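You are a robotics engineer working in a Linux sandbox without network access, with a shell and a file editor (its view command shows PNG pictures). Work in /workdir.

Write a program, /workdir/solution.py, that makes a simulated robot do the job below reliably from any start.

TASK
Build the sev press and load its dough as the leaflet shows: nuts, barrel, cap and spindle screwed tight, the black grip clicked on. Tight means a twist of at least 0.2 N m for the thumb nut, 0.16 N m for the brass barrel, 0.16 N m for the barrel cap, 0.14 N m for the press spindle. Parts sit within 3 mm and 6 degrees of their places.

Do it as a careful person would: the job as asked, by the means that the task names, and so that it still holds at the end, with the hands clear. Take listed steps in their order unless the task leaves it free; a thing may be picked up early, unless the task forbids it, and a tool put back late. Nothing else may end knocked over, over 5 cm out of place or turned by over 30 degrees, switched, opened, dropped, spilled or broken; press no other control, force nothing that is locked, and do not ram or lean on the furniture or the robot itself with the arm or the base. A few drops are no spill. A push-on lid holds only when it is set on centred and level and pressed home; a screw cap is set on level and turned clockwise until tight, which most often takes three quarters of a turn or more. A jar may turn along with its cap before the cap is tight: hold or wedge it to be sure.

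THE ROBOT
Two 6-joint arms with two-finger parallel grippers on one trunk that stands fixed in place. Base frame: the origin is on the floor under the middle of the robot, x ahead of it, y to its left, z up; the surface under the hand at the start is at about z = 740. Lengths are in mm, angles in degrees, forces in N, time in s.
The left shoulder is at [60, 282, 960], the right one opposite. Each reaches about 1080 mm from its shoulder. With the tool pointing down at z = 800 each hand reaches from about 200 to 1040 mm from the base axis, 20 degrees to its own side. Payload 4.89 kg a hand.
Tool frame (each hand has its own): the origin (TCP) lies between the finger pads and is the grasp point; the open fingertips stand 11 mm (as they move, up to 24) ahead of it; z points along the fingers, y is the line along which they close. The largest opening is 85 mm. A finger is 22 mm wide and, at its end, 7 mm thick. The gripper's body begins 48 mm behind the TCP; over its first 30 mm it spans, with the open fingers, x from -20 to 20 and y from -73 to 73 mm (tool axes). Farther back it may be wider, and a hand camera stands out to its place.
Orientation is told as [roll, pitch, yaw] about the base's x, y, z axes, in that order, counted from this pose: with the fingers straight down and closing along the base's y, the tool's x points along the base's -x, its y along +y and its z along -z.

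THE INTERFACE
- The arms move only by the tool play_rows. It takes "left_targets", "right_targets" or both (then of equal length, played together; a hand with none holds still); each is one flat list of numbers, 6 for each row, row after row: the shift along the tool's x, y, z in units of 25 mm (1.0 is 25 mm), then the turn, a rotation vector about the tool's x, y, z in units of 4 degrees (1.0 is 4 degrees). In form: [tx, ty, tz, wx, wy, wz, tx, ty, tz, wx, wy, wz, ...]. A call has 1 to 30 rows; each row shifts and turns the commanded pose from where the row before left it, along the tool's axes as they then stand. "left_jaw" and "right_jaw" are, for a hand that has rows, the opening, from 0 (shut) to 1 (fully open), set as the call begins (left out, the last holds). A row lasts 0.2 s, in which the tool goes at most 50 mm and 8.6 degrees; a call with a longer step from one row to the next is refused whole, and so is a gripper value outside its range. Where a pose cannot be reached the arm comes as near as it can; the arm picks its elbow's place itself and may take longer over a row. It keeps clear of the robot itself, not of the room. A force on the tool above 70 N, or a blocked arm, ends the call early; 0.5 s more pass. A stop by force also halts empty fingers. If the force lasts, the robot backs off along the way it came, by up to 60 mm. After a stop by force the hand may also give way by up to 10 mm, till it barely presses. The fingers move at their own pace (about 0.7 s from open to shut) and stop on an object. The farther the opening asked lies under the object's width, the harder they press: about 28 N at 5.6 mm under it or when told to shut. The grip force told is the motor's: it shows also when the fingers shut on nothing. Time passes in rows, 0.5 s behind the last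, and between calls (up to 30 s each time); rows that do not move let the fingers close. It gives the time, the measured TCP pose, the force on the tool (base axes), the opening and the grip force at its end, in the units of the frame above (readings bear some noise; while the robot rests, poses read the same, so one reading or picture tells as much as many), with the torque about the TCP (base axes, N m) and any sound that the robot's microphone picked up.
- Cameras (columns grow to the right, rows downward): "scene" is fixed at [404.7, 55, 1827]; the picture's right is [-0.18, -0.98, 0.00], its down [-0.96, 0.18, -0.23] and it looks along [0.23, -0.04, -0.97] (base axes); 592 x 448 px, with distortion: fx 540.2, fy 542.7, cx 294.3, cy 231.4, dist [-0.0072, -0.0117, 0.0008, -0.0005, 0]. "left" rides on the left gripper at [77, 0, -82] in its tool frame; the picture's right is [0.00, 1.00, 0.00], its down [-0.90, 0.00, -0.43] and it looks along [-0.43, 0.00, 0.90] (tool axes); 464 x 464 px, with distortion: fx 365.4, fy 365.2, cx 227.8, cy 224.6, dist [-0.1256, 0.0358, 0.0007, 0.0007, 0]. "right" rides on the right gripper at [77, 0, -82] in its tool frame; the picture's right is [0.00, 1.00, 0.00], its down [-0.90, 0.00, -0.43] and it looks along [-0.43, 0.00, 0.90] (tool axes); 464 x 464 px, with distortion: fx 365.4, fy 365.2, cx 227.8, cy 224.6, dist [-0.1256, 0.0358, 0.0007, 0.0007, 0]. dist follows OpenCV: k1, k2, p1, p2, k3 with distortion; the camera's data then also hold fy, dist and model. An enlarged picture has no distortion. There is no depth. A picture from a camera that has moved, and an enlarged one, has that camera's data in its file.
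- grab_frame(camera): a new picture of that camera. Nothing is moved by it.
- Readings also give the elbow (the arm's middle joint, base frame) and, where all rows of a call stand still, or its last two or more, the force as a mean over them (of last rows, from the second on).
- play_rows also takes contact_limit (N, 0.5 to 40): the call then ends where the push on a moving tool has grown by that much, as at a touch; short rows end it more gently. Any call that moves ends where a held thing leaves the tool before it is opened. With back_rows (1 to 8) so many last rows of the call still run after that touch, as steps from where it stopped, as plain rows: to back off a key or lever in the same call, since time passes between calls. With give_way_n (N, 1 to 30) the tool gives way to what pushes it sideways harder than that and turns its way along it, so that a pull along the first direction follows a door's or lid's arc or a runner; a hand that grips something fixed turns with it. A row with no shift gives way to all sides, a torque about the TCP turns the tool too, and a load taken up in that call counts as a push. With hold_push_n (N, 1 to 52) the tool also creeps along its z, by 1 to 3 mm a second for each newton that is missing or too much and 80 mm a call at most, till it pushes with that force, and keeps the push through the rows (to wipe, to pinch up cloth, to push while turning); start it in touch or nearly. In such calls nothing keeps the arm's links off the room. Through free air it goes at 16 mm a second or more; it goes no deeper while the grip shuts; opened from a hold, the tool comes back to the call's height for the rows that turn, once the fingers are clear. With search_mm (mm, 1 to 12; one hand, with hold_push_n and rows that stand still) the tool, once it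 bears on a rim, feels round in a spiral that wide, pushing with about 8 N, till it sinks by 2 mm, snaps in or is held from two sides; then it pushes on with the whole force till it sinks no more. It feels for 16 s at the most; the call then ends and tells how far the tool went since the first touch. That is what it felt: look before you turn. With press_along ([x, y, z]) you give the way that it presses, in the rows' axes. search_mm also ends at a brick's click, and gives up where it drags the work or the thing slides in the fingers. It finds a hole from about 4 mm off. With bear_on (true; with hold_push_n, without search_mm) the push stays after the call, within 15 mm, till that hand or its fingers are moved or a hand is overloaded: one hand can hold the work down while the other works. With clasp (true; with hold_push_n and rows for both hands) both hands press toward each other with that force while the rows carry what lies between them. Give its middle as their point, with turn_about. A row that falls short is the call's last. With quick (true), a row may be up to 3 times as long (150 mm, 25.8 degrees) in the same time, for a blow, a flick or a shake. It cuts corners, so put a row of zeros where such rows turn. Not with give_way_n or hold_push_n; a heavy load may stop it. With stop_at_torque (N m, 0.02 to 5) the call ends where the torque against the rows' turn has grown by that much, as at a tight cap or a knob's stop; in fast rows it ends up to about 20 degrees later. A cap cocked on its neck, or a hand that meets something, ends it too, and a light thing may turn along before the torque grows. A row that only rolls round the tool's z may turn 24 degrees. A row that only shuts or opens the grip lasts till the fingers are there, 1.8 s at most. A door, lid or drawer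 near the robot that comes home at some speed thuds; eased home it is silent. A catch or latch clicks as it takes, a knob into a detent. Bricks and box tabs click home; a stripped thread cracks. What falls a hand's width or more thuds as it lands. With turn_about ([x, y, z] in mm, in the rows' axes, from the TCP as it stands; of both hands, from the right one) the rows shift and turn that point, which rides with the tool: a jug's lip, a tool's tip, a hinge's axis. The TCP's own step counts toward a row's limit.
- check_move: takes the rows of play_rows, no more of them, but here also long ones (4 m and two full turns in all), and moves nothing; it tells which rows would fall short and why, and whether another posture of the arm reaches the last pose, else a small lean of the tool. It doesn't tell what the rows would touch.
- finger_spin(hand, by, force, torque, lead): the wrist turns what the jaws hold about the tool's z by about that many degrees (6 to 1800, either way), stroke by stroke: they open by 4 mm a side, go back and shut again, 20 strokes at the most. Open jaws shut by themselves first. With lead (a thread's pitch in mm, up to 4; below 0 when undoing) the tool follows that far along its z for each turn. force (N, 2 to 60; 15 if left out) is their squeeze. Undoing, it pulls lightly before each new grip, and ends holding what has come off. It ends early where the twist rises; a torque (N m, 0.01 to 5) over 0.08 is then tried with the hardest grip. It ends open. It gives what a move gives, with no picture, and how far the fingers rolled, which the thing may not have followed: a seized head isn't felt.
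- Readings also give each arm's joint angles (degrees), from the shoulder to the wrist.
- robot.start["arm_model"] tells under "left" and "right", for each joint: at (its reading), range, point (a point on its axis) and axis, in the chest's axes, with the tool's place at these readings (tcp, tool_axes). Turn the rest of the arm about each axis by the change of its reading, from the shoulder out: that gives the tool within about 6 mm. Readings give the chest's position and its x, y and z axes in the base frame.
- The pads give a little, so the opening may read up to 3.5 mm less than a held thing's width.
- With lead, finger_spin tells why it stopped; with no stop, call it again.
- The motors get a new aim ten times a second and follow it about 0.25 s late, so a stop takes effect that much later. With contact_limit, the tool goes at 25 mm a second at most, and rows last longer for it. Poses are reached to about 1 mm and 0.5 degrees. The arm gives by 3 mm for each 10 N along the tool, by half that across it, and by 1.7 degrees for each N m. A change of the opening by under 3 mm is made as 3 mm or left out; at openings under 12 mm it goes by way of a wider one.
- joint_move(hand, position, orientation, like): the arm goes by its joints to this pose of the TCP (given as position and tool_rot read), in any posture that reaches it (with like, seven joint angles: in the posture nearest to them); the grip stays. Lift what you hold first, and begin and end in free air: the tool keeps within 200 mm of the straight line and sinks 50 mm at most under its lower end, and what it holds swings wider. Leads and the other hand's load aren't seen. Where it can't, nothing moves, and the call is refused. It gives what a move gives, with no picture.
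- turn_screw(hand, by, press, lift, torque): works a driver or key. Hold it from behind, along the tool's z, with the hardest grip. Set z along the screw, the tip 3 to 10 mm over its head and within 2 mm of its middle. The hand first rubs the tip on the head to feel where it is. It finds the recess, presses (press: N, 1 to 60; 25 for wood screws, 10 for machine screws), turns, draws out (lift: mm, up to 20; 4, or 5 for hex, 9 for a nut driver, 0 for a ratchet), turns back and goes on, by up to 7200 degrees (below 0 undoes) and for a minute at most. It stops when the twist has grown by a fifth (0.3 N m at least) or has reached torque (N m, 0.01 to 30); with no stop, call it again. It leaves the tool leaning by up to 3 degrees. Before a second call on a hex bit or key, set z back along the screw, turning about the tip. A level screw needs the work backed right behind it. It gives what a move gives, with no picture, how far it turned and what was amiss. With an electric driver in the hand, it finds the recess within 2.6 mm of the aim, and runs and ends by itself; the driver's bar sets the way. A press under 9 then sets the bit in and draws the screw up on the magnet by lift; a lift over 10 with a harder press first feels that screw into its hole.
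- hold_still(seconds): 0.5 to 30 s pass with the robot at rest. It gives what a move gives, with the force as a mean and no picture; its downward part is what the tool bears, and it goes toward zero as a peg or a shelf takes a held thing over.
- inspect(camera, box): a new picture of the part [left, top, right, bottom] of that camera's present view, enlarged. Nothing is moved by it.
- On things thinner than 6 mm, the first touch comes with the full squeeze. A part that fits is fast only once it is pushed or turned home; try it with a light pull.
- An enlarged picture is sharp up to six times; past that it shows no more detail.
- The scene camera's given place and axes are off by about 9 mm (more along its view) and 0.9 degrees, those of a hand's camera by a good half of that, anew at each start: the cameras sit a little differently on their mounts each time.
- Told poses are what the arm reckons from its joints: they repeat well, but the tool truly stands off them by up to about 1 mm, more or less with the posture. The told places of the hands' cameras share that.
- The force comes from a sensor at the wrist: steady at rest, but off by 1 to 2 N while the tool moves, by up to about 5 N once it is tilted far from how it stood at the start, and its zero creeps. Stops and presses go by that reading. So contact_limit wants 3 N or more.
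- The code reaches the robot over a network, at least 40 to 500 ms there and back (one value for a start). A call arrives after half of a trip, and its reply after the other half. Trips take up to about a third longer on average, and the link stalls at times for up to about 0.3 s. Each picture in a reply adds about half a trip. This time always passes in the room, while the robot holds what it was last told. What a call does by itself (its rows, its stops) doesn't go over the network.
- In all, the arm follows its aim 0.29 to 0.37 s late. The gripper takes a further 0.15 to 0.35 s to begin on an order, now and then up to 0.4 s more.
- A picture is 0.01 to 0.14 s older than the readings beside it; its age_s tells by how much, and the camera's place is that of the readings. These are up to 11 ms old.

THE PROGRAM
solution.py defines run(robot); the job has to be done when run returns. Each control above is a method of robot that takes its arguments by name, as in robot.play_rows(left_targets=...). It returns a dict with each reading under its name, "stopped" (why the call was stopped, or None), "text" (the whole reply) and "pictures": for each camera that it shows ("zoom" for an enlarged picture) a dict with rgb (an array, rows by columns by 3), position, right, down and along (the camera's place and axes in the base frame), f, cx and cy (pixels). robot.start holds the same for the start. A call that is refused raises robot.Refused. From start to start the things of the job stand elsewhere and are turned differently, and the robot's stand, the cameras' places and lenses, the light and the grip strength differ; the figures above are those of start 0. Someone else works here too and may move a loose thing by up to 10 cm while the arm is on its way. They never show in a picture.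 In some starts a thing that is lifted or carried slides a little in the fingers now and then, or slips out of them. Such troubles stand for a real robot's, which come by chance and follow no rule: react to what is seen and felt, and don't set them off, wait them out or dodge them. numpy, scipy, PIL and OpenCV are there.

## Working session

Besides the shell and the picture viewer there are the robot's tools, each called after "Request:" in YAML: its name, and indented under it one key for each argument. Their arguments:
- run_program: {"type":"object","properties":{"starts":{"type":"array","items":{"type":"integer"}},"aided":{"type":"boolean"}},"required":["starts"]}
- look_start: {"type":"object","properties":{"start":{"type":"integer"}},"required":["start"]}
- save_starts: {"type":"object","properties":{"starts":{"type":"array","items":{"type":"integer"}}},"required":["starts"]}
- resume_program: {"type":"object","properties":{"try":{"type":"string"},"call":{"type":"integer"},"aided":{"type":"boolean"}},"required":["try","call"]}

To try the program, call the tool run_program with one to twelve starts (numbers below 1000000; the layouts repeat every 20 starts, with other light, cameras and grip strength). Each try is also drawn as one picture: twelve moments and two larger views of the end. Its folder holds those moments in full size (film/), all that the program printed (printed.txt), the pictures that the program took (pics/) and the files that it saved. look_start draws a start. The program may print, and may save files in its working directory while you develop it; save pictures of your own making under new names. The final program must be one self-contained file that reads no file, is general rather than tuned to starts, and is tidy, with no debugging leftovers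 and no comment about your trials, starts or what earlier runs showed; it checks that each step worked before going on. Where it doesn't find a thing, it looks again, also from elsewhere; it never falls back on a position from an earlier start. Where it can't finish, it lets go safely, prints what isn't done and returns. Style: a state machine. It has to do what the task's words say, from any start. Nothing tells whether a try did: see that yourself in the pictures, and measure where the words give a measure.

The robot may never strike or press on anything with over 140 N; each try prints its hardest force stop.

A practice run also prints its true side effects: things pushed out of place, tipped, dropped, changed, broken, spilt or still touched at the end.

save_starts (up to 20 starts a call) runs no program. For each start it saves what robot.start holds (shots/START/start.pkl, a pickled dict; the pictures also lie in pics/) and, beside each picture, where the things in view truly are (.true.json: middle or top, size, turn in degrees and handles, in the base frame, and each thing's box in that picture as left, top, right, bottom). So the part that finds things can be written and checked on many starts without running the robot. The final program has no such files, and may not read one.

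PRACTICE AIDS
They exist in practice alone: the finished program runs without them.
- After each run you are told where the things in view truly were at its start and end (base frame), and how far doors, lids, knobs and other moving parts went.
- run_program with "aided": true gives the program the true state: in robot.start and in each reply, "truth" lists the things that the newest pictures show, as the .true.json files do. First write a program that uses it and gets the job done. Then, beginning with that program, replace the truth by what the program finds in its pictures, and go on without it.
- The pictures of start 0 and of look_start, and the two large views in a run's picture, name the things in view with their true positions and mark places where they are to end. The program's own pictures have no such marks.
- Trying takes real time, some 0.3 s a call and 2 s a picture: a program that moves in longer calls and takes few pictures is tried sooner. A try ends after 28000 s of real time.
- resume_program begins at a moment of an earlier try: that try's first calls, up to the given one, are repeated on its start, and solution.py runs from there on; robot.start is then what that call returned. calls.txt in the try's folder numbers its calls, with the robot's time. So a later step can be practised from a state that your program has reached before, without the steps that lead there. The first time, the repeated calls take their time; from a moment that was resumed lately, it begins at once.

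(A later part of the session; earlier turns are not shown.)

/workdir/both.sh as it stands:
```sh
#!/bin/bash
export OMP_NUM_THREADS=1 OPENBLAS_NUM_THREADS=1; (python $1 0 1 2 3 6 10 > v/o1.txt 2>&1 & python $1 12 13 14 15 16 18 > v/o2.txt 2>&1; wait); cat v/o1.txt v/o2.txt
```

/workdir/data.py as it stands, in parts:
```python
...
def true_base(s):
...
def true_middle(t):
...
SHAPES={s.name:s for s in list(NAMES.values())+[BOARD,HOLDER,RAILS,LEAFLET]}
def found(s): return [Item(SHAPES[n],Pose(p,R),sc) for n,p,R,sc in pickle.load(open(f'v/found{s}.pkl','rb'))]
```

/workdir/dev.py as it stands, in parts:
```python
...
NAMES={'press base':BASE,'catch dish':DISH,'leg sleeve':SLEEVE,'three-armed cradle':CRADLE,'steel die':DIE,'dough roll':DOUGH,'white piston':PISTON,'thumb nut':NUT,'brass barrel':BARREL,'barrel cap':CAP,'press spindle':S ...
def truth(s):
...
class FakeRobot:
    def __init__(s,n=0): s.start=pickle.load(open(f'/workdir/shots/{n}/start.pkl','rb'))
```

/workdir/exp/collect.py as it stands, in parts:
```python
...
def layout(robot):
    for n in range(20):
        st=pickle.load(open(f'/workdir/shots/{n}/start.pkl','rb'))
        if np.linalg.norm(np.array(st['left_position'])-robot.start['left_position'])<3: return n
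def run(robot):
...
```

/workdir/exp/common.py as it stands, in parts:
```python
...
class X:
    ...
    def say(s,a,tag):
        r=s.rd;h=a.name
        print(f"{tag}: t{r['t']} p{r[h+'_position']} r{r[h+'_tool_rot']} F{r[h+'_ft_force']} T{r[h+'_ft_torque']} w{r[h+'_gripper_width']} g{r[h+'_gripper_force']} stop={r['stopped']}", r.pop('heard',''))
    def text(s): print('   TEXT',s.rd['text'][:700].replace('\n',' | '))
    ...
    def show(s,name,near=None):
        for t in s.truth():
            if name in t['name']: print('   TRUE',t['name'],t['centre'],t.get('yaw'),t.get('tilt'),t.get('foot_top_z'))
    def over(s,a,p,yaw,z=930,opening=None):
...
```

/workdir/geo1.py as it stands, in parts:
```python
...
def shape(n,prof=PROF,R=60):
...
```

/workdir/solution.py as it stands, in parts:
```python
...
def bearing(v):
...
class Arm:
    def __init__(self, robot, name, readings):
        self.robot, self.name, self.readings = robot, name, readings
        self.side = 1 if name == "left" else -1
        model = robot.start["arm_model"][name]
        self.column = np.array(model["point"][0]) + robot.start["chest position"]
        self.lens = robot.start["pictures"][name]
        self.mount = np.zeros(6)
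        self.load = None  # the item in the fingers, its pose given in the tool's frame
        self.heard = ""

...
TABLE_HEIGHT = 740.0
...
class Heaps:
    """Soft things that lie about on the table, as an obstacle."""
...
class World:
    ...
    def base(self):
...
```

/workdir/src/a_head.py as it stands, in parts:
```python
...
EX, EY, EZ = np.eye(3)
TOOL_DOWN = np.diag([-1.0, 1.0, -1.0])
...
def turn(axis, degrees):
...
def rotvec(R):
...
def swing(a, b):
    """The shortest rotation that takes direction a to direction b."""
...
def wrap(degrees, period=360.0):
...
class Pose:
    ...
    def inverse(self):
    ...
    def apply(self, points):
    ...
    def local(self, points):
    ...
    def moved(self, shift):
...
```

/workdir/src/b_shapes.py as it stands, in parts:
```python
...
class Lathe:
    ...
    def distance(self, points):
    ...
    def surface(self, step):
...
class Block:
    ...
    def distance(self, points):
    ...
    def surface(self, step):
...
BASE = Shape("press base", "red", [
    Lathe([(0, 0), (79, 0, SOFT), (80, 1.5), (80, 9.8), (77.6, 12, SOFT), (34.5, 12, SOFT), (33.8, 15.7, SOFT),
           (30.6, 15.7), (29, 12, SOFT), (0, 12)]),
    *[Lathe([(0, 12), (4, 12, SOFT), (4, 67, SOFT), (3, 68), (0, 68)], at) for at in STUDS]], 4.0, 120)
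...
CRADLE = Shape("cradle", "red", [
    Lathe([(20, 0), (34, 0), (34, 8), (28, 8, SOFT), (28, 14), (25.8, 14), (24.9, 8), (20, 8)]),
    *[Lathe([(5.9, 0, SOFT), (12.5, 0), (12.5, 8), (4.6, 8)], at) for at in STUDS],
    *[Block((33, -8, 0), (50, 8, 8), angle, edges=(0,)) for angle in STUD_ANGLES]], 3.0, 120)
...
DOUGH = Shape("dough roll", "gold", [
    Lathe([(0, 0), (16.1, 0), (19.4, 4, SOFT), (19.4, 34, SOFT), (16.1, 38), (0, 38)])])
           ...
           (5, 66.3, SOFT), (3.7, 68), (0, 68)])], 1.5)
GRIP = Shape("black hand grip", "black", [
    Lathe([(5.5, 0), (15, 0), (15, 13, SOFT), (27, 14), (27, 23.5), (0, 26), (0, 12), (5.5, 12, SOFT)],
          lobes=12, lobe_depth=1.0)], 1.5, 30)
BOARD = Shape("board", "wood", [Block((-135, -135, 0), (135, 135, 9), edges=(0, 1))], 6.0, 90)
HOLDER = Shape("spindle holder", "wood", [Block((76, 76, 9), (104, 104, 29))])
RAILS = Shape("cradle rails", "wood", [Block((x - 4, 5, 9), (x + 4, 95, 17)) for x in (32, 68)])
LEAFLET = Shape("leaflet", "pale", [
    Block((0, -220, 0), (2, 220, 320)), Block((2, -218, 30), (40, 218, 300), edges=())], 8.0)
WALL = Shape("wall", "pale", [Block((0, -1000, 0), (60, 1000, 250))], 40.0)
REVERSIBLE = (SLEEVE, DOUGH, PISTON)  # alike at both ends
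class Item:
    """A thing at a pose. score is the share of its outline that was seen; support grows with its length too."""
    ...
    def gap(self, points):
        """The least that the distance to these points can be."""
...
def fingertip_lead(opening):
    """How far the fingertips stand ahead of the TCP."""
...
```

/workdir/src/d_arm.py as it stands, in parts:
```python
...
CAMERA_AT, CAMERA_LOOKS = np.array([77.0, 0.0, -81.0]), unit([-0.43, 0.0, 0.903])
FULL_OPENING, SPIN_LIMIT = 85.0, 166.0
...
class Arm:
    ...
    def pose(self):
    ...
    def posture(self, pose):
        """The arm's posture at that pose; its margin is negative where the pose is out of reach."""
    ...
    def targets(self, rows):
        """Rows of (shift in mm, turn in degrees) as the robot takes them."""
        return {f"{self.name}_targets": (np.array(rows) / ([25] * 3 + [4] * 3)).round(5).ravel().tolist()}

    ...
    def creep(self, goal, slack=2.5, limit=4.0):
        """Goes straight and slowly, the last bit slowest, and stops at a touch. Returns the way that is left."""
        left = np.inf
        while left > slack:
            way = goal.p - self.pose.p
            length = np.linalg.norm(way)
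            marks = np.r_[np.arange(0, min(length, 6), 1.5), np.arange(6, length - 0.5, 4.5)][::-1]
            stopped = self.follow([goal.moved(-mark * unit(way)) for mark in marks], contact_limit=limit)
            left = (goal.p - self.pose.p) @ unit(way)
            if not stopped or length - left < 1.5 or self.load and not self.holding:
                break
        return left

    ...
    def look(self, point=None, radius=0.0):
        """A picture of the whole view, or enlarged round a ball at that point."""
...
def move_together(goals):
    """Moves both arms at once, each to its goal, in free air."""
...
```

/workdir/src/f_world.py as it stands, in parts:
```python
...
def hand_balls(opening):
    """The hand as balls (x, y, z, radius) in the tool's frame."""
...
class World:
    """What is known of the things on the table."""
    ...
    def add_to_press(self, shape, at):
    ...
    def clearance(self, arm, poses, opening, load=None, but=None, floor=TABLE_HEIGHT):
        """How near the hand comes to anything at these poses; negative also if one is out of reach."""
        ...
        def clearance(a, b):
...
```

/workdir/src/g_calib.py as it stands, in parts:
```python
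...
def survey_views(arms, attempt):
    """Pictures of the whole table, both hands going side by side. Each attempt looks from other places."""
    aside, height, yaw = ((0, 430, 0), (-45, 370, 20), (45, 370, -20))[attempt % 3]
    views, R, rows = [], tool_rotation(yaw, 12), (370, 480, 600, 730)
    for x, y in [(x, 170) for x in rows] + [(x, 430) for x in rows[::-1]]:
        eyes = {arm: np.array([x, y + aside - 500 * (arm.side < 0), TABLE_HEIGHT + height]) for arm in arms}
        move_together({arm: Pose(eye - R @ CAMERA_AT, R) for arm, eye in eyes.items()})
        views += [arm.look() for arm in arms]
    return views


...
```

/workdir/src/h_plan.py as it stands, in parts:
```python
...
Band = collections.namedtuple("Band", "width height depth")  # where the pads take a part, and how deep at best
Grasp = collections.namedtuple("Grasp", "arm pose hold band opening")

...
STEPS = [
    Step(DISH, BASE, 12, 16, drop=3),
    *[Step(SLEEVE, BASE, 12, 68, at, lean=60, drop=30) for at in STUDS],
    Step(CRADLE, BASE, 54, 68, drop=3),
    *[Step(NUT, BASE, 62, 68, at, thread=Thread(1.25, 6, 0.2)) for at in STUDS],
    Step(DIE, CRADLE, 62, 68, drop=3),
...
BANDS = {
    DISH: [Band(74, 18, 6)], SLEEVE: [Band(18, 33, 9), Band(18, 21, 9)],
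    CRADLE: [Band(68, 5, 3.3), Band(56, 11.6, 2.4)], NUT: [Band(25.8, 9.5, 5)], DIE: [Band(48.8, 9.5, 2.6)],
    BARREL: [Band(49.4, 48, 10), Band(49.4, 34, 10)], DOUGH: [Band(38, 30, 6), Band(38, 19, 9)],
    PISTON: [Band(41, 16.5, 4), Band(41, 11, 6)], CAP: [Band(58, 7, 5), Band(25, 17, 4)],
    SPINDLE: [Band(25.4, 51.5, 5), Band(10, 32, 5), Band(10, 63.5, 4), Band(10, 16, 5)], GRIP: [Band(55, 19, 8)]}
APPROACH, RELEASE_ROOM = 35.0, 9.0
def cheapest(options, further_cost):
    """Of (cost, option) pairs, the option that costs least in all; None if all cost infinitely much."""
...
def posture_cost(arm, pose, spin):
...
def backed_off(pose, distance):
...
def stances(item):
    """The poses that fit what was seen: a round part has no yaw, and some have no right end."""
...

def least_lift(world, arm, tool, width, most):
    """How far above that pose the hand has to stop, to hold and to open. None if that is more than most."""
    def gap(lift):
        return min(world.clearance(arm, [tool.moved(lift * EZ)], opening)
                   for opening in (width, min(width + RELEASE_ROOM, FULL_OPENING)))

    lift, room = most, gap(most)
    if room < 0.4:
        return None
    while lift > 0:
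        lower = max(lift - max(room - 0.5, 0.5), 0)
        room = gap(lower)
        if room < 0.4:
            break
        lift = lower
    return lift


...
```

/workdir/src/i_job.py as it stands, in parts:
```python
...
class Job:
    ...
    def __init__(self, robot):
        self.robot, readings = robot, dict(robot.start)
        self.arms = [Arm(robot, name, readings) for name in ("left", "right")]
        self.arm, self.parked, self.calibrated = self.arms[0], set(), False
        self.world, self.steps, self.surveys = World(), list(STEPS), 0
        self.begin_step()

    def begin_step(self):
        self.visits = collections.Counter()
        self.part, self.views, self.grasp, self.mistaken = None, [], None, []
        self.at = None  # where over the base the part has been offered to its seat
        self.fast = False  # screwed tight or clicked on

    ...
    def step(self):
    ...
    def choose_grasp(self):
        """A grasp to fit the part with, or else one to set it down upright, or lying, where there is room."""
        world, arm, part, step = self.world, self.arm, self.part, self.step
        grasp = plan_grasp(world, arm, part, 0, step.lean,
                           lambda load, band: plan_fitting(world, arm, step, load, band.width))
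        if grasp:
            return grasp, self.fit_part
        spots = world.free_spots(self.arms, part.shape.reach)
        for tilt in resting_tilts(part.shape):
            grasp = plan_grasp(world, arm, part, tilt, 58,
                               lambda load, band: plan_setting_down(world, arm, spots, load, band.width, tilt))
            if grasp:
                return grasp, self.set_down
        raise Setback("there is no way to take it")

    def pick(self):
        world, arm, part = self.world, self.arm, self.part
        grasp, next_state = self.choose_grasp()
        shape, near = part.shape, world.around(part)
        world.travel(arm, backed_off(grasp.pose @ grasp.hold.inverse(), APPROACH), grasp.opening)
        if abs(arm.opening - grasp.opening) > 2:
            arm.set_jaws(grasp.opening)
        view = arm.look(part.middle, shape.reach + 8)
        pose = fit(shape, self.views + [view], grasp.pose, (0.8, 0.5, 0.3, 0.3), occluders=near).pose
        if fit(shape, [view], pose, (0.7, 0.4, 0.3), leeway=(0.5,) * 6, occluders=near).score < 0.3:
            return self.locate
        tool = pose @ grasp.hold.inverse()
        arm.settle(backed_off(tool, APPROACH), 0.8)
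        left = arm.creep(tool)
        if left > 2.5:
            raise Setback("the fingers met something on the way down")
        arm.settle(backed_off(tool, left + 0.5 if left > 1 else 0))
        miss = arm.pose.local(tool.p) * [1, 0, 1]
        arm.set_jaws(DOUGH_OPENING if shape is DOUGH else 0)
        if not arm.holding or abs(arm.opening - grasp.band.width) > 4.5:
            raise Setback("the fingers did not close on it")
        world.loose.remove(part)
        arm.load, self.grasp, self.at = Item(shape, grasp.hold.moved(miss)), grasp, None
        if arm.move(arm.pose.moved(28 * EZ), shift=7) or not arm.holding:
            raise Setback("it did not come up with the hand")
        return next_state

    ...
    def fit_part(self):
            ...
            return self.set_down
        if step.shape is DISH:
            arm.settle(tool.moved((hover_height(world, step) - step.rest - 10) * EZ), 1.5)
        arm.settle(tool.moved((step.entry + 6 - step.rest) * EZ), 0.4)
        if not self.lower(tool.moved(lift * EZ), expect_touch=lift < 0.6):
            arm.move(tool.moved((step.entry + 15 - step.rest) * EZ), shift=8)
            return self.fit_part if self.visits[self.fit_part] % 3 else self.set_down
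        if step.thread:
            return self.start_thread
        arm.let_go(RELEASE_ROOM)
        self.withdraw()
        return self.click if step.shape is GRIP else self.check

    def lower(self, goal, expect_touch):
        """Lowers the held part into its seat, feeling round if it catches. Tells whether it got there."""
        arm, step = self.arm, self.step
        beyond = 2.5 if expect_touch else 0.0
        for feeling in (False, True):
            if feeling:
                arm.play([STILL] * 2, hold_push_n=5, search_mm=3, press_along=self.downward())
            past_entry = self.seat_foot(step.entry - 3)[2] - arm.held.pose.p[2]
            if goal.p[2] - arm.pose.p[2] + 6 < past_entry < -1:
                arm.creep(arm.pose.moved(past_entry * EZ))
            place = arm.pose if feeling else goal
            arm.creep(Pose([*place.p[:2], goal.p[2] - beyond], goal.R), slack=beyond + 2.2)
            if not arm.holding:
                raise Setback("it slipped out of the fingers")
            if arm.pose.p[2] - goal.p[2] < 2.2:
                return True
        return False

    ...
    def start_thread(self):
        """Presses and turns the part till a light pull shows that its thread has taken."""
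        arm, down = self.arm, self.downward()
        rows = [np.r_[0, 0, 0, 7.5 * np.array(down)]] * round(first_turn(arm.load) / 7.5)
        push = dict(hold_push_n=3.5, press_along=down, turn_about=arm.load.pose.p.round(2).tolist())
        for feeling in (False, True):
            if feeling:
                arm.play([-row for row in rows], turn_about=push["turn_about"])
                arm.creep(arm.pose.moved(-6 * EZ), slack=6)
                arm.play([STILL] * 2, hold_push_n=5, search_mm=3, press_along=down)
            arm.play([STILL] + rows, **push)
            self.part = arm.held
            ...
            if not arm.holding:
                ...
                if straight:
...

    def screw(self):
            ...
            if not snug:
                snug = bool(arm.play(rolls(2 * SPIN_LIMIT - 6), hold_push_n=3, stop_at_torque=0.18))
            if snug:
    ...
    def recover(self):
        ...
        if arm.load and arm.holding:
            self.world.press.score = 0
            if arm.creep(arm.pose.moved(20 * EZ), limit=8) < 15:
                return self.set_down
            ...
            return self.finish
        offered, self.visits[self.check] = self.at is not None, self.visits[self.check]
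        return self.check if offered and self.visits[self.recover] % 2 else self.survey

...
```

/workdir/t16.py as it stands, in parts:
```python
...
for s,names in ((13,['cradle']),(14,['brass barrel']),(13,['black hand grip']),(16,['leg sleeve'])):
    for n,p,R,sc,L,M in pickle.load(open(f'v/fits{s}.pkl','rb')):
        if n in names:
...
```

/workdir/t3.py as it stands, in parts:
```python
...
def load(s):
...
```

```bash
cd /workdir && cat > mock.py <<'EOF'
# kinematic mock with simple seats and faked vision
exec(open('data.py').read())
import sys,traceback
class Refused(Exception): pass
def layout_items(s):
    K=found(s);fur=[i for i in K if i.shape in(BOARD,HOLDER,RAILS,LEAFLET)]
    foot=np.mean([b.pose.p for b in fur if b.shape is BOARD],axis=0)+158*EX
    fur.append(Item(WALL,Pose(foot+185*EX)))
    fits=[Item(SHAPES[n],Pose(p,R),sc) for n,p,R,sc,_,_ in pickle.load(open(f'v/fits{s}.pkl','rb'))]
    loose=[]
    for t in truth(s):
        sh=NAMES.get(t['name'])
        if sh in(None,BASE): continue
        c=true_middle(t)
        f=[i for i in fits if i.shape is sh and np.linalg.norm(i.middle-c)<12]
        if f: loose.append(f[0])
        else: loose.append(Item(sh,Pose([c[0],c[1],t['foot_top_z'][0]],turn(EZ,t['yaw']+(0 if sh is CRADLE else 0)))))
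    return true_base(s),fur,loose
class Sim:
    Refused=Refused
    def __init__(s,n):
        s.start=pickle.load(open(f'/workdir/shots/{n}/start.pkl','rb'));s.r=dict(s.start);s.r.update(stopped=None,text='');s.t=0;s.calls=0
        s.base,s.fur,s.loose=layout_items(n);s.items=[Item(BASE,s.base)]+s.loose
        s.H={}
        for h in('left','right'):
            s.H[h]=dict(pose=Pose(s.r[h+'_position'],Rotation.from_euler('xyz',s.r[h+'_tool_rot'],degrees=True).as_matrix()@TOOL_DOWN),w=85.,g=0,held=None,T=0)
        s.turned={};s.warn=set()
    def rep(s,**k):
        s.calls+=1;s.r['t']=round(s.t,1);s.r.pop('heard',None);s.r['stopped']=None
        for h,H in s.H.items():
            s.r[h+'_position']=H['pose'].p.round(1).tolist();s.r[h+'_tool_rot']=Rotation.from_matrix(H['pose'].R@TOOL_DOWN).as_euler('xyz',degrees=True).round(1).tolist()
            s.r[h+'_gripper_width']=round(H['w'],1);s.r[h+'_gripper_force']=H['g'];s.r[h+'_ft_torque']=[0,0,H['T']]
        s.r.update(k);return dict(s.r)
    def seat(s,it):
        loc=s.base.local(it.pose.p)
        for st in STEPS:
            if st.shape is it.shape and np.linalg.norm(loc[:2]-st.at[:2])<2.5 and it.pose.tilt<6: return st
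    def floor(s,it):
        st=s.seat(it)
        if st: return 740+st.rest-(s.turned.get(it,0)/360*st.thread.pitch if st.thread else 0)-it.pose.p[2]
        return 740-it.lowest
    def jaw(s,H,w):
        if H['held'] and w>H['w']:
            it=H['held'][0];H['held']=None;H['T']=0;st=s.seat(it);d=s.floor(it)
            if d<-3 and not(st and -d<st.drop+2): print('      !! dropped',it.shape.name,round(d,1))
            it.pose=it.pose.moved(d*EZ)
            if st:
                it.pose=Pose([*s.base.apply(st.at)[:2],it.pose.p[2]],swing(it.pose.axis,EZ)@it.pose.R)
        if H['held']: return
        if w<H['w']:
            best=None
            for it in s.items[1:]:
                if it.gap(H['pose'].p)>60: continue
                cl=np.vstack([x.surface(1.) for x in it.shape.solids])
                L=H['pose'].local(it.pose.apply(cl));tip=fingertip_lead(H['w']-10)
                m=(abs(L[:,0])<11)&(L[:,2]<tip-.3)&(L[:,2]>tip-38)&(abs(L[:,1])<H['w']/2+1)
                if m.any():
                    wd=np.ptp(L[m,1]);m=m&(L[:,2]<fingertip_lead(wd)-.2)
                    if m.any() and (best is None or np.ptp(L[m,1])>best[0]): best=(np.ptp(L[m,1]),it,(L[m,1].max()+L[m,1].min())/2)
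            if best and best[0]>w:
                wd,it,off=best
                if abs(off)>1.5: print('      !! off centre',it.shape.name,round(off,1))
                H['w']=wd-1;H['g']=2 if it.shape is DOUGH else 28;H['held']=(it,H['pose'].inverse()@it.pose);return
        H['w']=w;H['g']=28 if w==0 else 0
    def collide(s,h,H,pose):
        B=hand_balls(round(H['w']));P=pose.apply(B[:,:3]);r=B[:,3]
        for it in s.items+s.fur:
            if H['held'] and it is H['held'][0]: continue
            if (it.gap(P)-r).min()<0:
                d=(it.distance(P)-r).min()
                if d<-.4: return f'{h} hand in {it.shape.name} {d:.0f}'
            if H['held'] and not s.seat(H['held'][0]):
                c=(pose@H['held'][1]).apply(H['held'][0].shape.cloud)
                if it.gap(c).min()<0 and it.distance(c).min()<-2.5: return f'{H["held"][0].shape.name} in {it.shape.name}'
        if (P[:,2]-r).min()<739.7: return f'{h} hand in table'
        o=s.H['left' if h=='right' else 'right']['pose']
        if np.linalg.norm(o.p-pose.p)<230: return 'hands close'
    def play_rows(s,**k):
        stopped=None;extra={};n=0
        for h,H in s.H.items():
            if h+'_targets' not in k: continue
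            rows=np.array(k[h+'_targets']).reshape(-1,6)*([25]*3+[4]*3);assert 1<=len(rows)<=30
            for w in rows:
                if np.linalg.norm(w[:3])>50 or np.linalg.norm(w[3:])>max(8.6,24*(not np.any(w[:5]))): raise Refused(str(w))
            if h+'_jaw' in k: assert 0<=k[h+'_jaw']<=1;s.jaw(H,85*k[h+'_jaw'])
            if 'hold_push_n' in k and H['held']:
                it=H['held'][0];d=s.floor(it)
                if d>-20: H['pose']=H['pose'].moved(d*EZ);it.pose=H['pose']@H['held'][1]
            if k.get('hold_push_n',0)>25 and H['w']==0:
                g=[i for i in s.items if i.shape is GRIP][0];g.pose=Pose([*g.pose.p[:2],924],g.pose.R);extra['heard']='a click'
            about=Pose(k.get('turn_about',(0,0,0)))
            for w in rows:
                sub=max(1,int(np.linalg.norm(w[:3])/(0.5 if 'contact_limit' in k else 12)));n+=max(1,np.linalg.norm(w[:3])/5) if 'contact_limit' in k else 1
                for j in range(sub):
                    Rs=Rotation.from_rotvec(w[3:]/sub,degrees=True).as_matrix()
                    back=Rotation.from_rotvec(-w[3:]/sub*j,degrees=True).as_matrix()
                    new=H['pose']@about@Pose(back@w[:3]/sub,Rs)@about.inverse()
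                    if ARMS[h].posture(new).margin<-3 and (h,'reach') not in s.warn: s.warn.add((h,'reach'));print('      !! out of reach',h,new.p.round(),ARMS[h].posture(new).angles.round())
                    if H['held']:
                        it,rel=H['held'];old=it.pose;it.pose=new@rel;st=s.seat(it)
                        if st and st.thread and it.pose.p[2]<740+st.rest+5:
                            a=-rotvec(it.pose.R@old.R.T)[2];tot=st.thread.length/st.thread.pitch*360
                            if s.floor(it)>-1.5 or s.turned.get(it,0)>10:
                                s.turned[it]=min(max(s.turned.get(it,0)+a,0),tot)
                                if s.turned[it]>10 and new.p[2]-H['pose'].p[2]>.2: it.pose=old;stopped='touch';break
                                new=new.moved(s.floor(it)*EZ);it.pose=new@rel
                                H['T']=.02+max(0,s.turned[it]-tot+30)*.01
                                if H['T']>k.get('stop_at_torque',9): H['pose']=new;stopped='torque';break
                        elif s.floor(it)>0 and new.p[2]<H['pose'].p[2]-.01:
                            if 'contact_limit' not in k: print('      !! pressed',it.shape.name)
                            it.pose=old;stopped='touch';break
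                    c=s.collide(h,H,new)
                    if c and 'contact_limit' in k:
                        print('      (touch)',c) if 'black hand' not in c else 0;stopped='touch'
                        if H['held']: it.pose=old
                        break
                    if c and c not in s.warn: s.warn.add(c);print('      !!',c,new.p.round(),STATE[0])
                    H['pose']=new
                if stopped: break
        s.t+=.9+.2*n/sum(h+'_targets' in k for h in s.H);return s.rep(stopped=stopped,**extra)
    def inspect(s,camera,box):
        assert 0<=box[0]<box[2]<=464 and 0<=box[1]<box[3]<=464,box
        s.t+=.5;return dict(s.rep(),pictures={'zoom':None})
class View:
    def __init__(s,p,arm): s.hand=arm.name;s.told=Pose()
def fit(shape,views,pose,*a,**k):
    if shape.name=='press': return Item(shape,SIM.base,.8,100)
    mid=pose.apply(shape.middle)
    it=min((i for i in SIM.items if i.shape is shape),key=lambda i:np.linalg.norm(i.middle-mid))
    if np.linalg.norm(it.middle-mid)>25: return Item(shape,pose,.1,0)
    ax=it.pose.axis
    if shape in REVERSIBLE and ax@pose.axis<0: ax=-ax
    R=swing(pose.axis,ax)@pose.R
    if shape.period:
        a=rotvec(R.T@it.pose.R)[2];R=R@turn(EZ,wrap(a,shape.period))
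    return Item(shape,Pose(it.middle-R@shape.middle,R),.8,100)
def best_fit(shape,views,guesses,*a,**k): return fit(shape,views,k.get('prior') or guesses[0])
def recognise(item,views,occ): return fit(item.shape,views,item.pose)
def calibrate(views,guess): return np.zeros(6),Item(BASE,SIM.base,.8)
class TopView:
    def __init__(s,*a): pass
    def find_press(s,shape,last=None): return Item(shape,SIM.base)
    def find_furniture(s): return list(SIM.fur)
    def explain(s,i): pass
    def find_cloths(s): return None
    def find_parts(s,shapes,unlike): return [Item(i.shape,i.pose,.7) for i in SIM.loose if not SIM.seat(i)]
STATE=['']
V='-v' in sys.argv
def wrapstate(name):
    f=getattr(Job,name)
    def g(self,*a):
        STATE[0]=name;t=time.process_time()
        try: return f(self,*a)
        finally:
            dt=time.process_time()-t;LOG.append(f'{name}'+(f'/{self.arm.name[0]}' if name=='pick' else '')+(f'({dt:.0f}s)' if dt>4 else ''))
    g.__name__=name;setattr(Job,name,g)
for n in 'survey locate pick set_down fit_part start_thread screw click try_grip check recover finish give_up'.split(): wrapstate(n)
_next=Job.next_step
def nxt(self):
    L=[l for l in LOG if l not in('locate','fit_part','check','start_thread','screw','click')]
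    if V or len(L)>1 or len(LOG)>7: print(f'   {self.step.shape.name} t{SIM.t:.0f}:',' '.join(LOG))
    LOG.clear()
    import io
    with contextlib.redirect_stdout(io.StringIO()): return _next(self)
Job.next_step=nxt
_pg=plan_grasp
def plan_grasp(world,arm,item,*a):
    g=_pg(world,arm,item,*a)
    if g and (V or item.pose.tilt>3 or g.hold.tilt<179):
        tool=g.pose@g.hold.inverse();LOG.append(f'[tilt{item.pose.tilt:.0f} tool{180-tool.tilt:.0f} lean{180-g.hold.tilt:.0f} w{g.band.width} h{g.band.height} open{g.opening:.0f}]')
    return g
for n in [int(a) for a in sys.argv[1:] if a!='-v']:
    print('== layout',n);SIM=Sim(n);LOG=[];job=Job(SIM);ARMS={a.name:a for a in job.arms};t0=time.time()
    try: job.run()
    except Exception: traceback.print_exc(limit=-4)
    print('  ',' '.join(LOG),f'| sim {SIM.t:.0f}s calls {SIM.calls} real {time.time()-t0:.0f}s')
EOF
OMP_NUM_THREADS=1 timeout 550 python mock.py 0 -v 2>&1 | tail -60
```

```text
== layout 0
      !! out of reach right [ 788. -113. 1075.] [ 12.  12.   3. -12.]
   catch dish t80: survey locate [tilt0 tool0 lean0 w74 h18 open85] pick/l fit_part check
   leg sleeve t108: locate [tilt0 tool0 lean0 w18 h33 open32] pick/l fit_part check
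   leg sleeve t138: locate [tilt0 tool0 lean0 w18 h33 open32] pick/l fit_part check
   leg sleeve t167: locate [tilt0 tool0 lean0 w18 h33 open32] pick/l fit_part check
   cradle t197: locate [tilt10 tool10 lean0 w68 h5 open82] pick/l fit_part check
   thumb nut t282: locate [tilt0 tool0 lean0 w25.8 h9.5 open40] pick/l fit_part start_thread screw check
   thumb nut t367: locate [tilt1 tool1 lean0 w25.8 h9.5 open40] pick/l fit_part start_thread screw check
   thumb nut t478: locate [tilt90 tool40 lean50 w25.8 h9.5 open40] pick/l set_down locate [tilt0 tool0 lean0 w25.8 h9.5 open40] pick/l fit_part start_thread screw check
   steel die t508: locate [tilt0 tool0 lean0 w48.8 h9.5 open63] pick/r fit_part check
   brass barrel t558: locate [tilt0 tool0 lean0 w49.4 h48 open63] pick/r fit_part start_thread screw check
   dough roll t590: locate [tilt0 tool0 lean0 w38 h30 open52] pick/r fit_part check
   white piston t616: locate [tilt0 tool0 lean0 w41 h16.5 open55] pick/r fit_part check
   barrel cap t673: locate [tilt0 tool0 lean0 w58 h7 open72] pick/r fit_part start_thread screw check
   press spindle t750: locate [tilt78 tool18 lean60 w25.4 h51.5 open39] pick/r fit_part start_thread check screw check
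   black hand grip t790: locate [tilt0 tool0 lean0 w55 h19 open69] pick/r fit_part click check
The press is built and loaded.
   finish | sim 793s calls 491 real 11s
```

```bash
cd /workdir && timeout 570 ./both.sh mock.py 2>&1 | cut -c1-400
```

```text
== layout 0
      !! out of reach right [ 788. -113. 1075.] [ 12.  12.   3. -12.]
   catch dish t80: survey locate pick/l fit_part check
   cradle t197: locate [tilt10 tool10 lean0 w68 h5 open82] pick/l fit_part check
   thumb nut t478: locate [tilt90 tool40 lean50 w25.8 h9.5 open40] pick/l set_down locate pick/l fit_part start_thread screw check
   press spindle t750: locate [tilt78 tool18 lean60 w25.4 h51.5 open39] pick/r fit_part start_thread check screw check
The press is built and loaded.
   finish | sim 793s calls 491 real 11s
== layout 1
      !! out of reach right [ 788. -113. 1075.] [ 12.  12.   3. -12.]
   catch dish t77: survey locate pick/l fit_part check
   thumb nut t476: locate [tilt90 tool40 lean50 w25.8 h9.5 open40] pick/l set_down locate pick/r fit_part start_thread screw check
   brass barrel t578: locate [tilt16 tool9 lean10 w49.4 h48 open63] pick/r set_down locate pick/l fit_part start_thread screw check
   dough roll t645: locate pick/r set_down locate pick/l fit_part check
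      !! press spindle in board [849.  -7. 778.] pick
   press spindle t839: locate [tilt79 tool9 lean70 w25.4 h51.5 open39] pick/r set_down locate [tilt79 tool29 lean50 w25.4 h51.5 open39] pick/l fit_part start_thread check screw check
The press is built and loaded.
   finish | sim 882s calls 539 real 15s
== layout 2
      !! out of reach right [ 788. -113. 1075.] [ 12.  12.   3. -12.]
   catch dish t80: survey locate pick/l fit_part check
   cradle t195: locate [tilt9 tool9 lean0 w68 h5 open82] pick/l fit_part check
   steel die t483: locate [tilt19 tool19 lean0 w48.8 h9.5 open63] pick/r fit_part check
      !! press spindle in spindle holder [719. -45. 820.] pick
The press is built and loaded.
   finish | sim 760s calls 471 real 13s
== layout 3
      !! out of reach right [ 788. -113. 1075.] [ 12.  12.   3. -12.]
   catch dish t80: survey locate pick/l fit_part check
   cradle t195: locate [tilt7 tool7 lean0 w68 h5 open82] pick/l fit_part check
   steel die t482: locate [tilt20 tool20 lean0 w48.8 h9.5 open63] pick/r fit_part check
   press spindle t728: locate [tilt80 tool32 lean50 w25.4 h51.5 open39] pick/r fit_part start_thread check screw check
The press is built and loaded.
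   finish | sim 772s calls 477 real 14s
== layout 6
      !! out of reach right [ 788. -113. 1075.] [ 12.  12.   3. -12.]
   catch dish t80: survey locate pick/l fit_part check
   leg sleeve t173: locate [tilt90 tool40 lean50 w18 h33 open32] pick/l fit_part check
   dough roll t600: locate pick/r set_down locate pick/l fit_part check
   press spindle t773: locate [tilt80 tool20 lean60 w25.4 h51.5 open39] pick/l fit_part start_thread check screw check
The press is built and loaded.
   finish | sim 815s calls 497 real 18s
== layout 10
      !! out of reach right [ 788. -113. 1075.] [ 12.  12.   3. -12.]
   catch dish t79: survey locate pick/l fit_part check
   cradle t192: locate [tilt8 tool8 lean0 w68 h5 open82] pick/l fit_part check
      !! dropped dough roll -105.0
dough roll: it is not where it was seen
dough roll: there is no way to take it
dough roll: there is no way to take it
dough roll: there is no way to take it
dough roll: there is no way to take it
dough roll: there is no way to take it
Not done: dough roll, white piston, barrel cap, press spindle, black hand grip
   locate [tilt90 tool40 lean50 w38 h30 open52] pick/r set_down locate pick/l fit_part check locate recover survey locate pick/l(22s) recover survey locate pick/l(16s) recover survey locate pick/l(16s) recover survey locate pick/l(18s) recover survey locate pick/l(16s) recover survey give_up | sim 835s calls 570 real 100s
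== layout 12
      !! out of reach right [ 788. -113. 1075.] [ 12.  12.   3. -12.]
   catch dish t79: survey locate pick/l fit_part check
   cradle t193: locate [tilt7 tool7 lean0 w68 h5 open82] pick/l fit_part check
   steel die t481: locate [tilt19 tool19 lean0 w48.8 h9.5 open63] pick/r fit_part check
      !! press spindle in spindle holder [719. -95. 820.] pick
The press is built and loaded.
   finish | sim 758s calls 471 real 10s
== layout 13
      !! out of reach right [ 788. -113. 1075.] [ 12.  12.   3. -12.]
   catch dish t80: survey locate pick/l fit_part check
   cradle t197: locate [tilt7 tool7 lean0 w68 h5 open82] pick/l fit_part check
      !! press spindle in board [ 727. -174.  778.] pick
press spindle: the fingers did not close on it
      !! dropped press spindle -5.3
press spindle: the fingers did not close on it
press spindle: the fingers did not close on it
press spindle: the fingers did not close on it
press spindle: the fingers did not close on it
press spindle: the fingers did not close on it
press spindle: the fingers did not close on it
press spindle: the fingers did not close on it
Not done: press spindle, black hand grip
   locate [tilt79 tool49 lean30 w10 h63.5 open24] pick/r recover survey locate [tilt79 tool49 lean30 w10 h63.5 open24] pick/r recover survey locate [tilt79 tool49 lean30 w10 h63.5 open24] pick/r recover survey locate [tilt79 tool49 lean30 w10 h63.5 open24] pick/r recover survey locate [tilt79 tool49 lean30 w10 h63.5 open24] pick/r recover survey locate [tilt79 tool49 lean30 w10 h63.5 open24] pick/
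== layout 14
      !! out of reach right [ 788. -113. 1075.] [ 12.  12.   3. -12.]
   catch dish t79: survey locate pick/l fit_part check
   cradle t193: locate [tilt7 tool7 lean0 w68 h5 open82] pick/l fit_part check
   steel die t480: locate [tilt18 tool18 lean0 w48.8 h9.5 open63] pick/r fit_part check
   brass barrel t531: locate [tilt14 tool14 lean0 w49.4 h48 open63] pick/r fit_part start_thread screw check
   white piston t592: locate [tilt24 tool24 lean0 w41 h16.5 open55] pick/r fit_part check
   press spindle t729: locate [tilt95 tool35 lean60 w25.4 h51.5 open39] pick/r fit_part start_thread check screw check
The press is built and loaded.
   finish | sim 773s calls 477 real 15s
== layout 15
      !! out of reach right [ 788. -113. 1075.] [ 12.  12.   3. -12.]
   catch dish t80: survey locate pick/l fit_part check
   cradle t195: locate [tilt7 tool7 lean0 w68 h5 open82] pick/l fit_part check
thumb nut: there is no way to take it
thumb nut: there is no way to take it
thumb nut: there is no way to take it
thumb nut: there is no way to take it
thumb nut: there is no way to take it
thumb nut: there is no way to take it
thumb nut: there is no way to take it
thumb nut: there is no way to take it
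Not done: thumb nut, steel die, brass barrel, dough roll, white piston, barrel cap, press spindle, black hand grip
   locate pick/l recover survey locate pick/l recover survey locate pick/l recover survey locate pick/l recover survey locate pick/l recover survey locate pick/l recover survey locate pick/l recover survey locate pick/l recover survey give_up | sim 656s calls 492 real 14s
== layout 16
      !! out of reach right [ 788. -113. 1075.] [ 12.  12.   3. -12.]
   catch dish t81: survey locate pick/l fit_part check
   leg sleeve t175: locate [tilt90 tool40 lean50 w18 h33 open32] pick/l fit_part check
   cradle t202: locate [tilt8 tool8 lean0 w68 h5 open82] pick/l fit_part check
   thumb nut t460: locate [tilt46 tool46 lean0 w25.8 h9.5 open40] pick/l fit_part start_thread screw check
   press spindle t757: locate [tilt94 tool6 lean100 w25.4 h51.5 open39] pick/r set_down locate [tilt79 tool29 lean50 w25.4 h51.5 open39] pick/r fit_part start_thread check screw check
The press is built and loaded.
   finish | sim 799s calls 490 real 15s
== layout 18
      !! out of reach right [ 788. -113. 1075.] [ 12.  12.   3. -12.]
   catch dish t79: survey locate pick/l fit_part check
   cradle t193: locate [tilt5 tool5 lean0 w68 h5 open82] pick/l fit_part check
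   steel die t481: locate [tilt21 tool21 lean0 w48.8 h9.5 open63] pick/r fit_part check
   brass barrel t532: locate [tilt15 tool15 lean0 w49.4 h48 open63] pick/r fit_part start_thread screw check
   press spindle t756: locate [tilt93 tool13 lean80 w25.4 h51.5 open39] pick/r set_down locate [tilt79 tool29 lean50 w25.4 h51.5 open39] pick/l fit_part start_thread check screw check
The press is built and loaded.
   finish | sim 801s calls 492 real 14s
```

```bash
cd /workdir && df -h . | tail -1 && du -sh runs && ls runs/013_start2 runs/013_start2/pics | head -30 && head -5 runs/013_start2/calls.txt && python - <<'EOF'
import re
p='src/g_calib.py';s=open(p).read()
old=s[s.index("        eyes = {arm:"):s.index("        views += [arm.look() for arm in arms]")]
new='''        goals = {}
        for arm in arms:
            eye = np.array([x, y + aside - 500 * (arm.side < 0), TABLE_HEIGHT + height])
            poses = [Pose(eye - R @ CAMERA_AT - back * EX, R) for back in range(0, 200, 10)]
            goals[arm] = next((pose for pose in poses if arm.posture(pose).margin > 5), arm.pose)
        move_together(goals)
'''
open(p,'w').write(s.replace(old,new))

p='src/h_plan.py';s=open(p).read()
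old=s[s.index("def plan_grasp("):s.index("def least_lift(")]
new='''def pad_spots(band, lean):
    """Where on the pads a part may be taken, as (cost, depth, aside). Across its axis it needs more depth."""
    across = min(abs(lean), 180 - abs(lean))
    depths = [band.depth] + [depth for depth in (6, 3, 2, 1) if depth < band.depth - 0.9 and across < 25 * depth + 30]
    return [(band.depth - depth + 0.3 * abs(aside), depth, aside)
            for depth in depths for aside in ((0, -4, 4, -6.5, 6.5) if across else (0,))]


def plan_grasp(world, arm, item, end_tilt, most_lean, usable):
    """The best grasp that lets the part be put down at that tilt, and that usable(load, band) accepts."""
    shape, options, verdicts, spin = item.shape, [], {}, arm.spin
    leans = [lean for lean in range(-150, 151, 10) if abs(abs(lean) - end_tilt) <= most_lean]
    for pose, lean, side in itertools.product(stances(item), leans, range(0, 360, 15)):
        R = turn(EZ, side) @ turn(EY, lean) @ TOOL_DOWN
        tool = Pose(item.middle + 10 * EZ, pose.R @ R)
        if tool.tilt < 122 or abs(tool.R[2, 1]) > 0.55:
            continue
        cost = 0.003 * ((180 - tool.tilt) ** 2 + (abs(lean) - end_tilt) ** 2) + posture_cost(arm, tool, spin)
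        for rank, band in enumerate(BANDS[shape] if np.isfinite(cost) else []):
            tipping = 0.8 * abs(band.height - shape.height / 2) if shape is DOUGH and abs(lean) > 20 else 0
            for (extra, depth, aside), room in itertools.product(pad_spots(band, lean), (14, 8)):
                hold = Pose([aside, 0, fingertip_lead(band.width) - depth]) @ Pose(band.height * EZ, R).inverse()
                grasp = Grasp(pose, hold, band, min(band.width + room, FULL_OPENING))
                kind = band, lean, depth, aside, side if shape is CRADLE else 0
                options.append((cost + 4 * rank + tipping + extra + (14 - room) / 3, (grasp, kind)))

    def further_cost(option):
        grasp, kind = option
        load, tool = Item(shape, grasp.hold), grasp.pose @ grasp.hold.inverse()
        if kind not in verdicts and load.distance(hand_balls(round(grasp.band.width + 3))[:, :3]).min() < 0:
            verdicts[kind] = False
        if verdicts.get(kind) is False:
            return np.inf
        shut = world.clearance(arm, [tool], grasp.band.width, but=item)
        if shut < 0.4:
            return np.inf
        wide = world.clearance(arm, [backed_off(tool, back) for back in (0, 10, 22, APPROACH)], grasp.opening)
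        if wide < 0.8:
            return np.inf
        if kind not in verdicts:
            verdicts[kind] = bool(usable(load, grasp.band))
        return 2 * max(5 - wide, 0) + 3 * max(1.5 - shut, 0) if verdicts[kind] else np.inf

    best = cheapest(options, further_cost)
    return best and best[0]


'''
s=s.replace(old,new).replace('"arm pose hold band opening"','"pose hold band opening"')
open(p,'w').write(s)

p='src/i_job.py';s=open(p).read()
s=s.replace("self.part, self.views, self.grasp, self.mistaken = None, [], None, []","self.part, self.views, self.mistaken = None, [], []")
s=s.replace("arm.load, self.grasp, self.at = Item(shape, grasp.hold.moved(miss)), grasp, None","arm.load, self.at = Item(shape, grasp.hold.moved(miss)), None")
s=s.replace("            self.world.press.score = 0\n","")
s=s.replace("""        offered, self.visits[self.check] = self.at is not None, self.visits[self.check]
        return self.check if offered and""","""        return self.check if self.at is not None and""")
s=s.replace("self.world, self.steps, self.surveys = World(), list(STEPS), 0","self.world, self.steps = World(), list(STEPS)")
open(p,'w').write(s)

p='mock.py';s=open(p).read()
s=s.replace("""    def seat(s,it):
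""","""    def seat(s,it):
        if it.shape in REVERSIBLE and it.pose.tilt>170:
            F=Pose(it.shape.height*EZ,turn(EX,180));it.pose=it.pose@F
            for H in s.H.values():
                if H['held'] and H['held'][0] is it: H['held']=(it,H['held'][1]@F)
""")
s=s.replace("                        it,rel=H['held'];old=it.pose;","                        s.seat(H['held'][0]);it,rel=H['held'];old=it.pose;")
open(p,'w').write(s)
EOF
(OMP_NUM_THREADS=1 timeout 500 python mock.py 10 15 > v/o1.txt 2>&1 & OMP_NUM_THREADS=1 timeout 500 python mock.py 13 16 0 > v/o2.txt 2>&1; wait); cat v/o1.txt v/o2.txt | cut -c1-400
```

```text
/dev/vda        252G  2.4G   79G   3% /
747M	runs
runs/013_start2:
calls.txt
data.pkl
film
film.png
pics
printed.txt
solution.py

runs/013_start2/pics:
000_left.json
000_left.png
000_right.json
000_right.png
000_scene.json
000_scene.png
002_zoom.json
002_zoom.png
003_zoom.json
003_zoom.png
005_zoom.json
005_zoom.png
006_zoom.json
006_zoom.png
009_zoom.json
009_zoom.png
010_zoom.json
010_zoom.png
012_zoom.json
012_zoom.png
1 1.8 s play_rows
2 1.9 s inspect
3 2.2 s inspect
4 3.9 s play_rows
5 4.0 s inspect
== layout 10
   catch dish t79: survey locate pick/l fit_part check
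   cradle t192: locate [tilt8 tool8 lean0 w68 h5 open82] pick/l fit_part check
   dough roll t594: locate [tilt90 tool40 lean50 w38 h30 open52] pick/r set_down locate pick/l fit_part check
   white piston t626: locate [tilt161 tool19 lean0 w41 h16.5 open55] pick/r fit_part check
   press spindle t762: locate [tilt79 tool39 lean40 w25.4 h51.5 open39] pick/r fit_part start_thread check screw check
The press is built and loaded.
   finish | sim 809s calls 496 real 12s
== layout 15
   catch dish t80: survey locate pick/l fit_part check
   cradle t195: locate [tilt7 tool7 lean0 w68 h5 open82] pick/l fit_part check
   thumb nut t508: locate [tilt180 tool40 lean140 w25.8 h9.5 open40] pick/l set_down locate [tilt90 tool50 lean40 w25.8 h9.5 open40] pick/r set_down locate pick/r fit_part start_thread screw check
   press spindle t777: locate [tilt68 tool28 lean40 w25.4 h51.5 open39] pick/r fit_part start_thread check screw check
The press is built and loaded.
   finish | sim 820s calls 504 real 15s
== layout 13
   catch dish t80: survey locate pick/l fit_part check
   cradle t197: locate [tilt7 tool7 lean0 w68 h5 open82] pick/l fit_part check
      !! press spindle in board [ 726. -176.  776.] pick
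   press spindle t726: locate [tilt79 tool39 lean40 w10 h63.5 open24] pick/r fit_part start_thread check screw check
   black hand grip t766: locate [tilt29 tool19 lean10 w55 h19 open69] pick/r fit_part click check
The press is built and loaded.
   finish | sim 770s calls 477 real 13s
== layout 16
   catch dish t81: survey locate pick/l fit_part check
   leg sleeve t175: locate [tilt90 tool40 lean50 w18 h33 open32] pick/l fit_part check
   cradle t202: locate [tilt8 tool8 lean0 w68 h5 open82] pick/l fit_part check
   thumb nut t460: locate [tilt46 tool46 lean0 w25.8 h9.5 open40] pick/l fit_part start_thread screw check
   press spindle t757: locate [tilt94 tool6 lean100 w25.4 h51.5 open39] pick/r set_down locate [tilt79 tool29 lean50 w25.4 h51.5 open39] pick/r fit_part start_thread check screw check
The press is built and loaded.
   finish | sim 799s calls 490 real 13s
== layout 0
   catch dish t80: survey locate pick/l fit_part check
   cradle t197: locate [tilt10 tool10 lean0 w68 h5 open82] pick/l fit_part check
   thumb nut t478: locate [tilt90 tool40 lean50 w25.8 h9.5 open40] pick/l set_down locate pick/l fit_part start_thread screw check
   press spindle t750: locate [tilt78 tool18 lean60 w25.4 h51.5 open39] pick/r fit_part start_thread check screw check
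The press is built and loaded.
   finish | sim 793s calls 491 real 11s
```

```bash
cd /workdir && cat > exp/debug.py <<'EOF'


# ---- development only
import pickle,time,traceback
RESUME=None
class Spy:
    def __init__(s,robot):
        s.robot,s.start,s.Refused,s.n,s.t,s.T=robot,robot.start,robot.Refused,0,0,{}
        s.f=open('log.txt','w',buffering=1)
    def log(s,*a): print(*a,file=s.f)
    def __getattr__(s,name):
        def call(**k):
            try: r=getattr(s.robot,name)(**k)
            except s.Refused as e: s.log('   REFUSED',name,e);raise
            s.n+=1;s.t=r.get('t',s.t)
            if name=='play_rows':
                for h in('left','right'):
                    if h+'_targets' in k:
                        o={a:b for a,b in k.items() if 'targets' not in a and a not in('turn_about','press_along')}
                        o=' '.join(f"{a.split('_')[0] if 'jaw' not in a else 'jaw'}={b*85 if 'jaw' in a else b:.3g}" for a,b in o.items())
                        s.log(f"   {s.n} t{s.t} {h[0]} n{len(k[h+'_targets'])//6} {o} p{r[h+'_position']} r{r[h+'_tool_rot']} F{r[h+'_ft_force']} T{r[h+'_ft_torque']} w{r[h+'_gripper_width']} g{r[h+'_gripper_force']}",('STOP '+r['stopped'][:110]) if r['stopped'] else '',r.get('heard',''),r['text'][:260].replace('\n',' ') if 'search_mm' in k else '')
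            for t in r.get('truth') or []: s.T[t['name'],tuple(t['centre'])]=t
            if name=='inspect': s.last=r.get('truth')
            return r
        return call
def brief(it): return f"{it.shape.name} sc{it.score:.2f} su{it.support:.0f} p{it.pose.p.round(1).tolist()} tilt{it.pose.tilt:.1f} yaw{bearing(it.pose.R[:,0]):.1f}"
VIEWS={};FITS=[]
def patch(spy,job):
    G=globals();depth=[0]
    vi=View.__init__
    def init(self,picture,arm):
        vi(self,picture,arm);self.n=spy.n
        VIEWS[spy.n]=dict(p=self.told.p,R=self.told.R,f=self.f,c=self.centre+.5,h=arm.name,tp=self.tool.p,tR=self.tool.R,w=arm.opening,mount=arm.mount.copy(),truth=spy.last)
    View.__init__=init
    def spyfit(name):
        f=G[name]
        def g(*a,**k):
            import sys
            who=sys._getframe(1).f_code.co_name;depth[0]+=1
            try: r=f(*a,**k)
            finally: depth[0]-=1
            if depth[0]==0 and hasattr(Job,who) or name=='calibrate':
                it=r[1] if name=='calibrate' else r;vs=a[0] if name=='calibrate' else a[1]
                tr=[t for t in (VIEWS[vs[-1].n]['truth'] or []) if it.shape.name.split()[-1] in t['name'] and np.linalg.norm(it.middle-t['centre'])<40]
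                spy.log(f'  > {who}.{name} v{[v.n for v in vs]}',brief(it),*[f"TRUE {t['centre']} tilt{t['tilt']} z{t['foot_top_z']}" for t in tr])
                FITS.append((who,name,[v.n for v in vs],it.shape.name,it.pose.p,it.pose.R,it.score,[(sh.name,at) for sh,at in job.world.built],(job.world.press.pose.p,job.world.press.pose.R)))
            return r
        G[name]=g
    for n in('fit','best_fit','recognise','calibrate'): spyfit(n)
    pg=G['plan_grasp']
    def plan(world,arm,item,*a):
        g=pg(world,arm,item,*a)
        spy.log('  > grasp',g and f"tool{180-(g.pose@g.hold.inverse()).tilt:.0f} lean{180-g.hold.tilt:.0f} {g.band} pad{g.hold.apply(g.band.height*EZ).round(1)} open{g.opening:.0f}");return g
    G['plan_grasp']=plan
    def wrapstate(name):
        f=getattr(Job,name)
        def g(self,*a):
            spy.log(f"# {name} {self.step.shape.name if self.steps else ''} call{spy.n} t{spy.t}")
            if name in('locate','fit_part') and self.visits[getattr(self,name)]==1:
                pickle.dump(dump(self,name),open(f'state{spy.n}.pkl','wb'))
            try: return f(self,*a)
            except Setback as e: spy.log('  SETBACK',e);raise
            finally:
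                if name=='survey': spy.log('  found',*['\n    '+brief(i) for i in self.world.loose+self.world.furniture])
        g.__name__=name;setattr(Job,name,g)
    for n in 'survey locate pick set_down fit_part start_thread screw click try_grip check next_step recover finish give_up'.split():
        if hasattr(Job,n): wrapstate(n)
ALL={s.name:s for s in globals().values() if isinstance(s,Shape)}
def dump(job,state):
    w=job.world;I=lambda i:i and (i.shape.name,i.pose.p,i.pose.R,i.score)
    return dict(state=state,built=[(s.name,a) for s,a in w.built],press=(w.press.pose.p,w.press.pose.R),loose=[I(i) for i in w.loose],furniture=[I(i) for i in w.furniture],
      cloths=vars(w.cloths),left=len(job.steps),arm=job.arm.name,parked=[a.name for a in job.parked],mounts=[a.mount for a in job.arms],load=I(job.arm.load),
      start={k:job.robot.start[k] for k in('arm_model','chest position')},lens={a.name:{**a.lens,'rgb':np.zeros((464,464,0))} for a in job.arms},readings={k:v for k,v in job.arm.readings.items() if k!='pictures'})
def run(robot):
    spy=Spy(robot);state=None
    if RESUME:
        D=pickle.load(open(RESUME,'rb'));spy.n=int(RESUME.split('state')[-1][:-4])
        spy.start={**D['readings'],**robot.start,**D['start'],'pictures':D['lens']}
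    job=Job(spy);patch(spy,job)
    if RESUME:
        I=lambda t:t and Item(ALL[t[0]],Pose(t[1],t[2]),t[3]);w=job.world
        w.press.pose=Pose(*D['press'])
        for n,a in D['built'][1:]: w.add_to_press(ALL[n],a)
        w.loose,w.furniture=list(map(I,D['loose'])),list(map(I,D['furniture']));w.cloths=Heaps.__new__(Heaps);vars(w.cloths).update(D['cloths'])
        job.steps=job.steps[-D['left']:];A={a.name:a for a in job.arms};job.arm=A[D['arm']];job.parked={A[n] for n in D['parked']};job.calibrated=True
        for a,m in zip(job.arms,D['mounts']): a.mount=m
        job.arm.load=I(D['load']);state=getattr(job,D['state'])
    try: job.run(state) if state else job.run()
    except Exception: print(traceback.format_exc(limit=-3));spy.log(traceback.format_exc())
    finally: pickle.dump((VIEWS,FITS),open('views.pkl','wb'));print('time',spy.t,'calls',spy.n)
EOF
cat > build.sh <<'EOF'
#!/bin/bash
# build.sh [dev [statefile]] : dev adds the logging wrapper
cd /workdir; cat src/[a-i]_*.py > solution.py
if [ -n "$1" ]; then cat exp/debug.py >> solution.py; sed -i 's/print(f"{self.step.shape.name}: fitted")/pass/' solution.py; fi
if [ -n "$2" ]; then sed -i "s|^RESUME=None|RESUME='$2'|; s|def run(self):|def run(self, state=None):|; s|^        state = self.survey|        state = state or self.survey|" solution.py; fi
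python -c "import runpy;runpy.run_path('solution.py')"
EOF
chmod +x build.sh && ./build.sh dev
```

```text
(no output)
```

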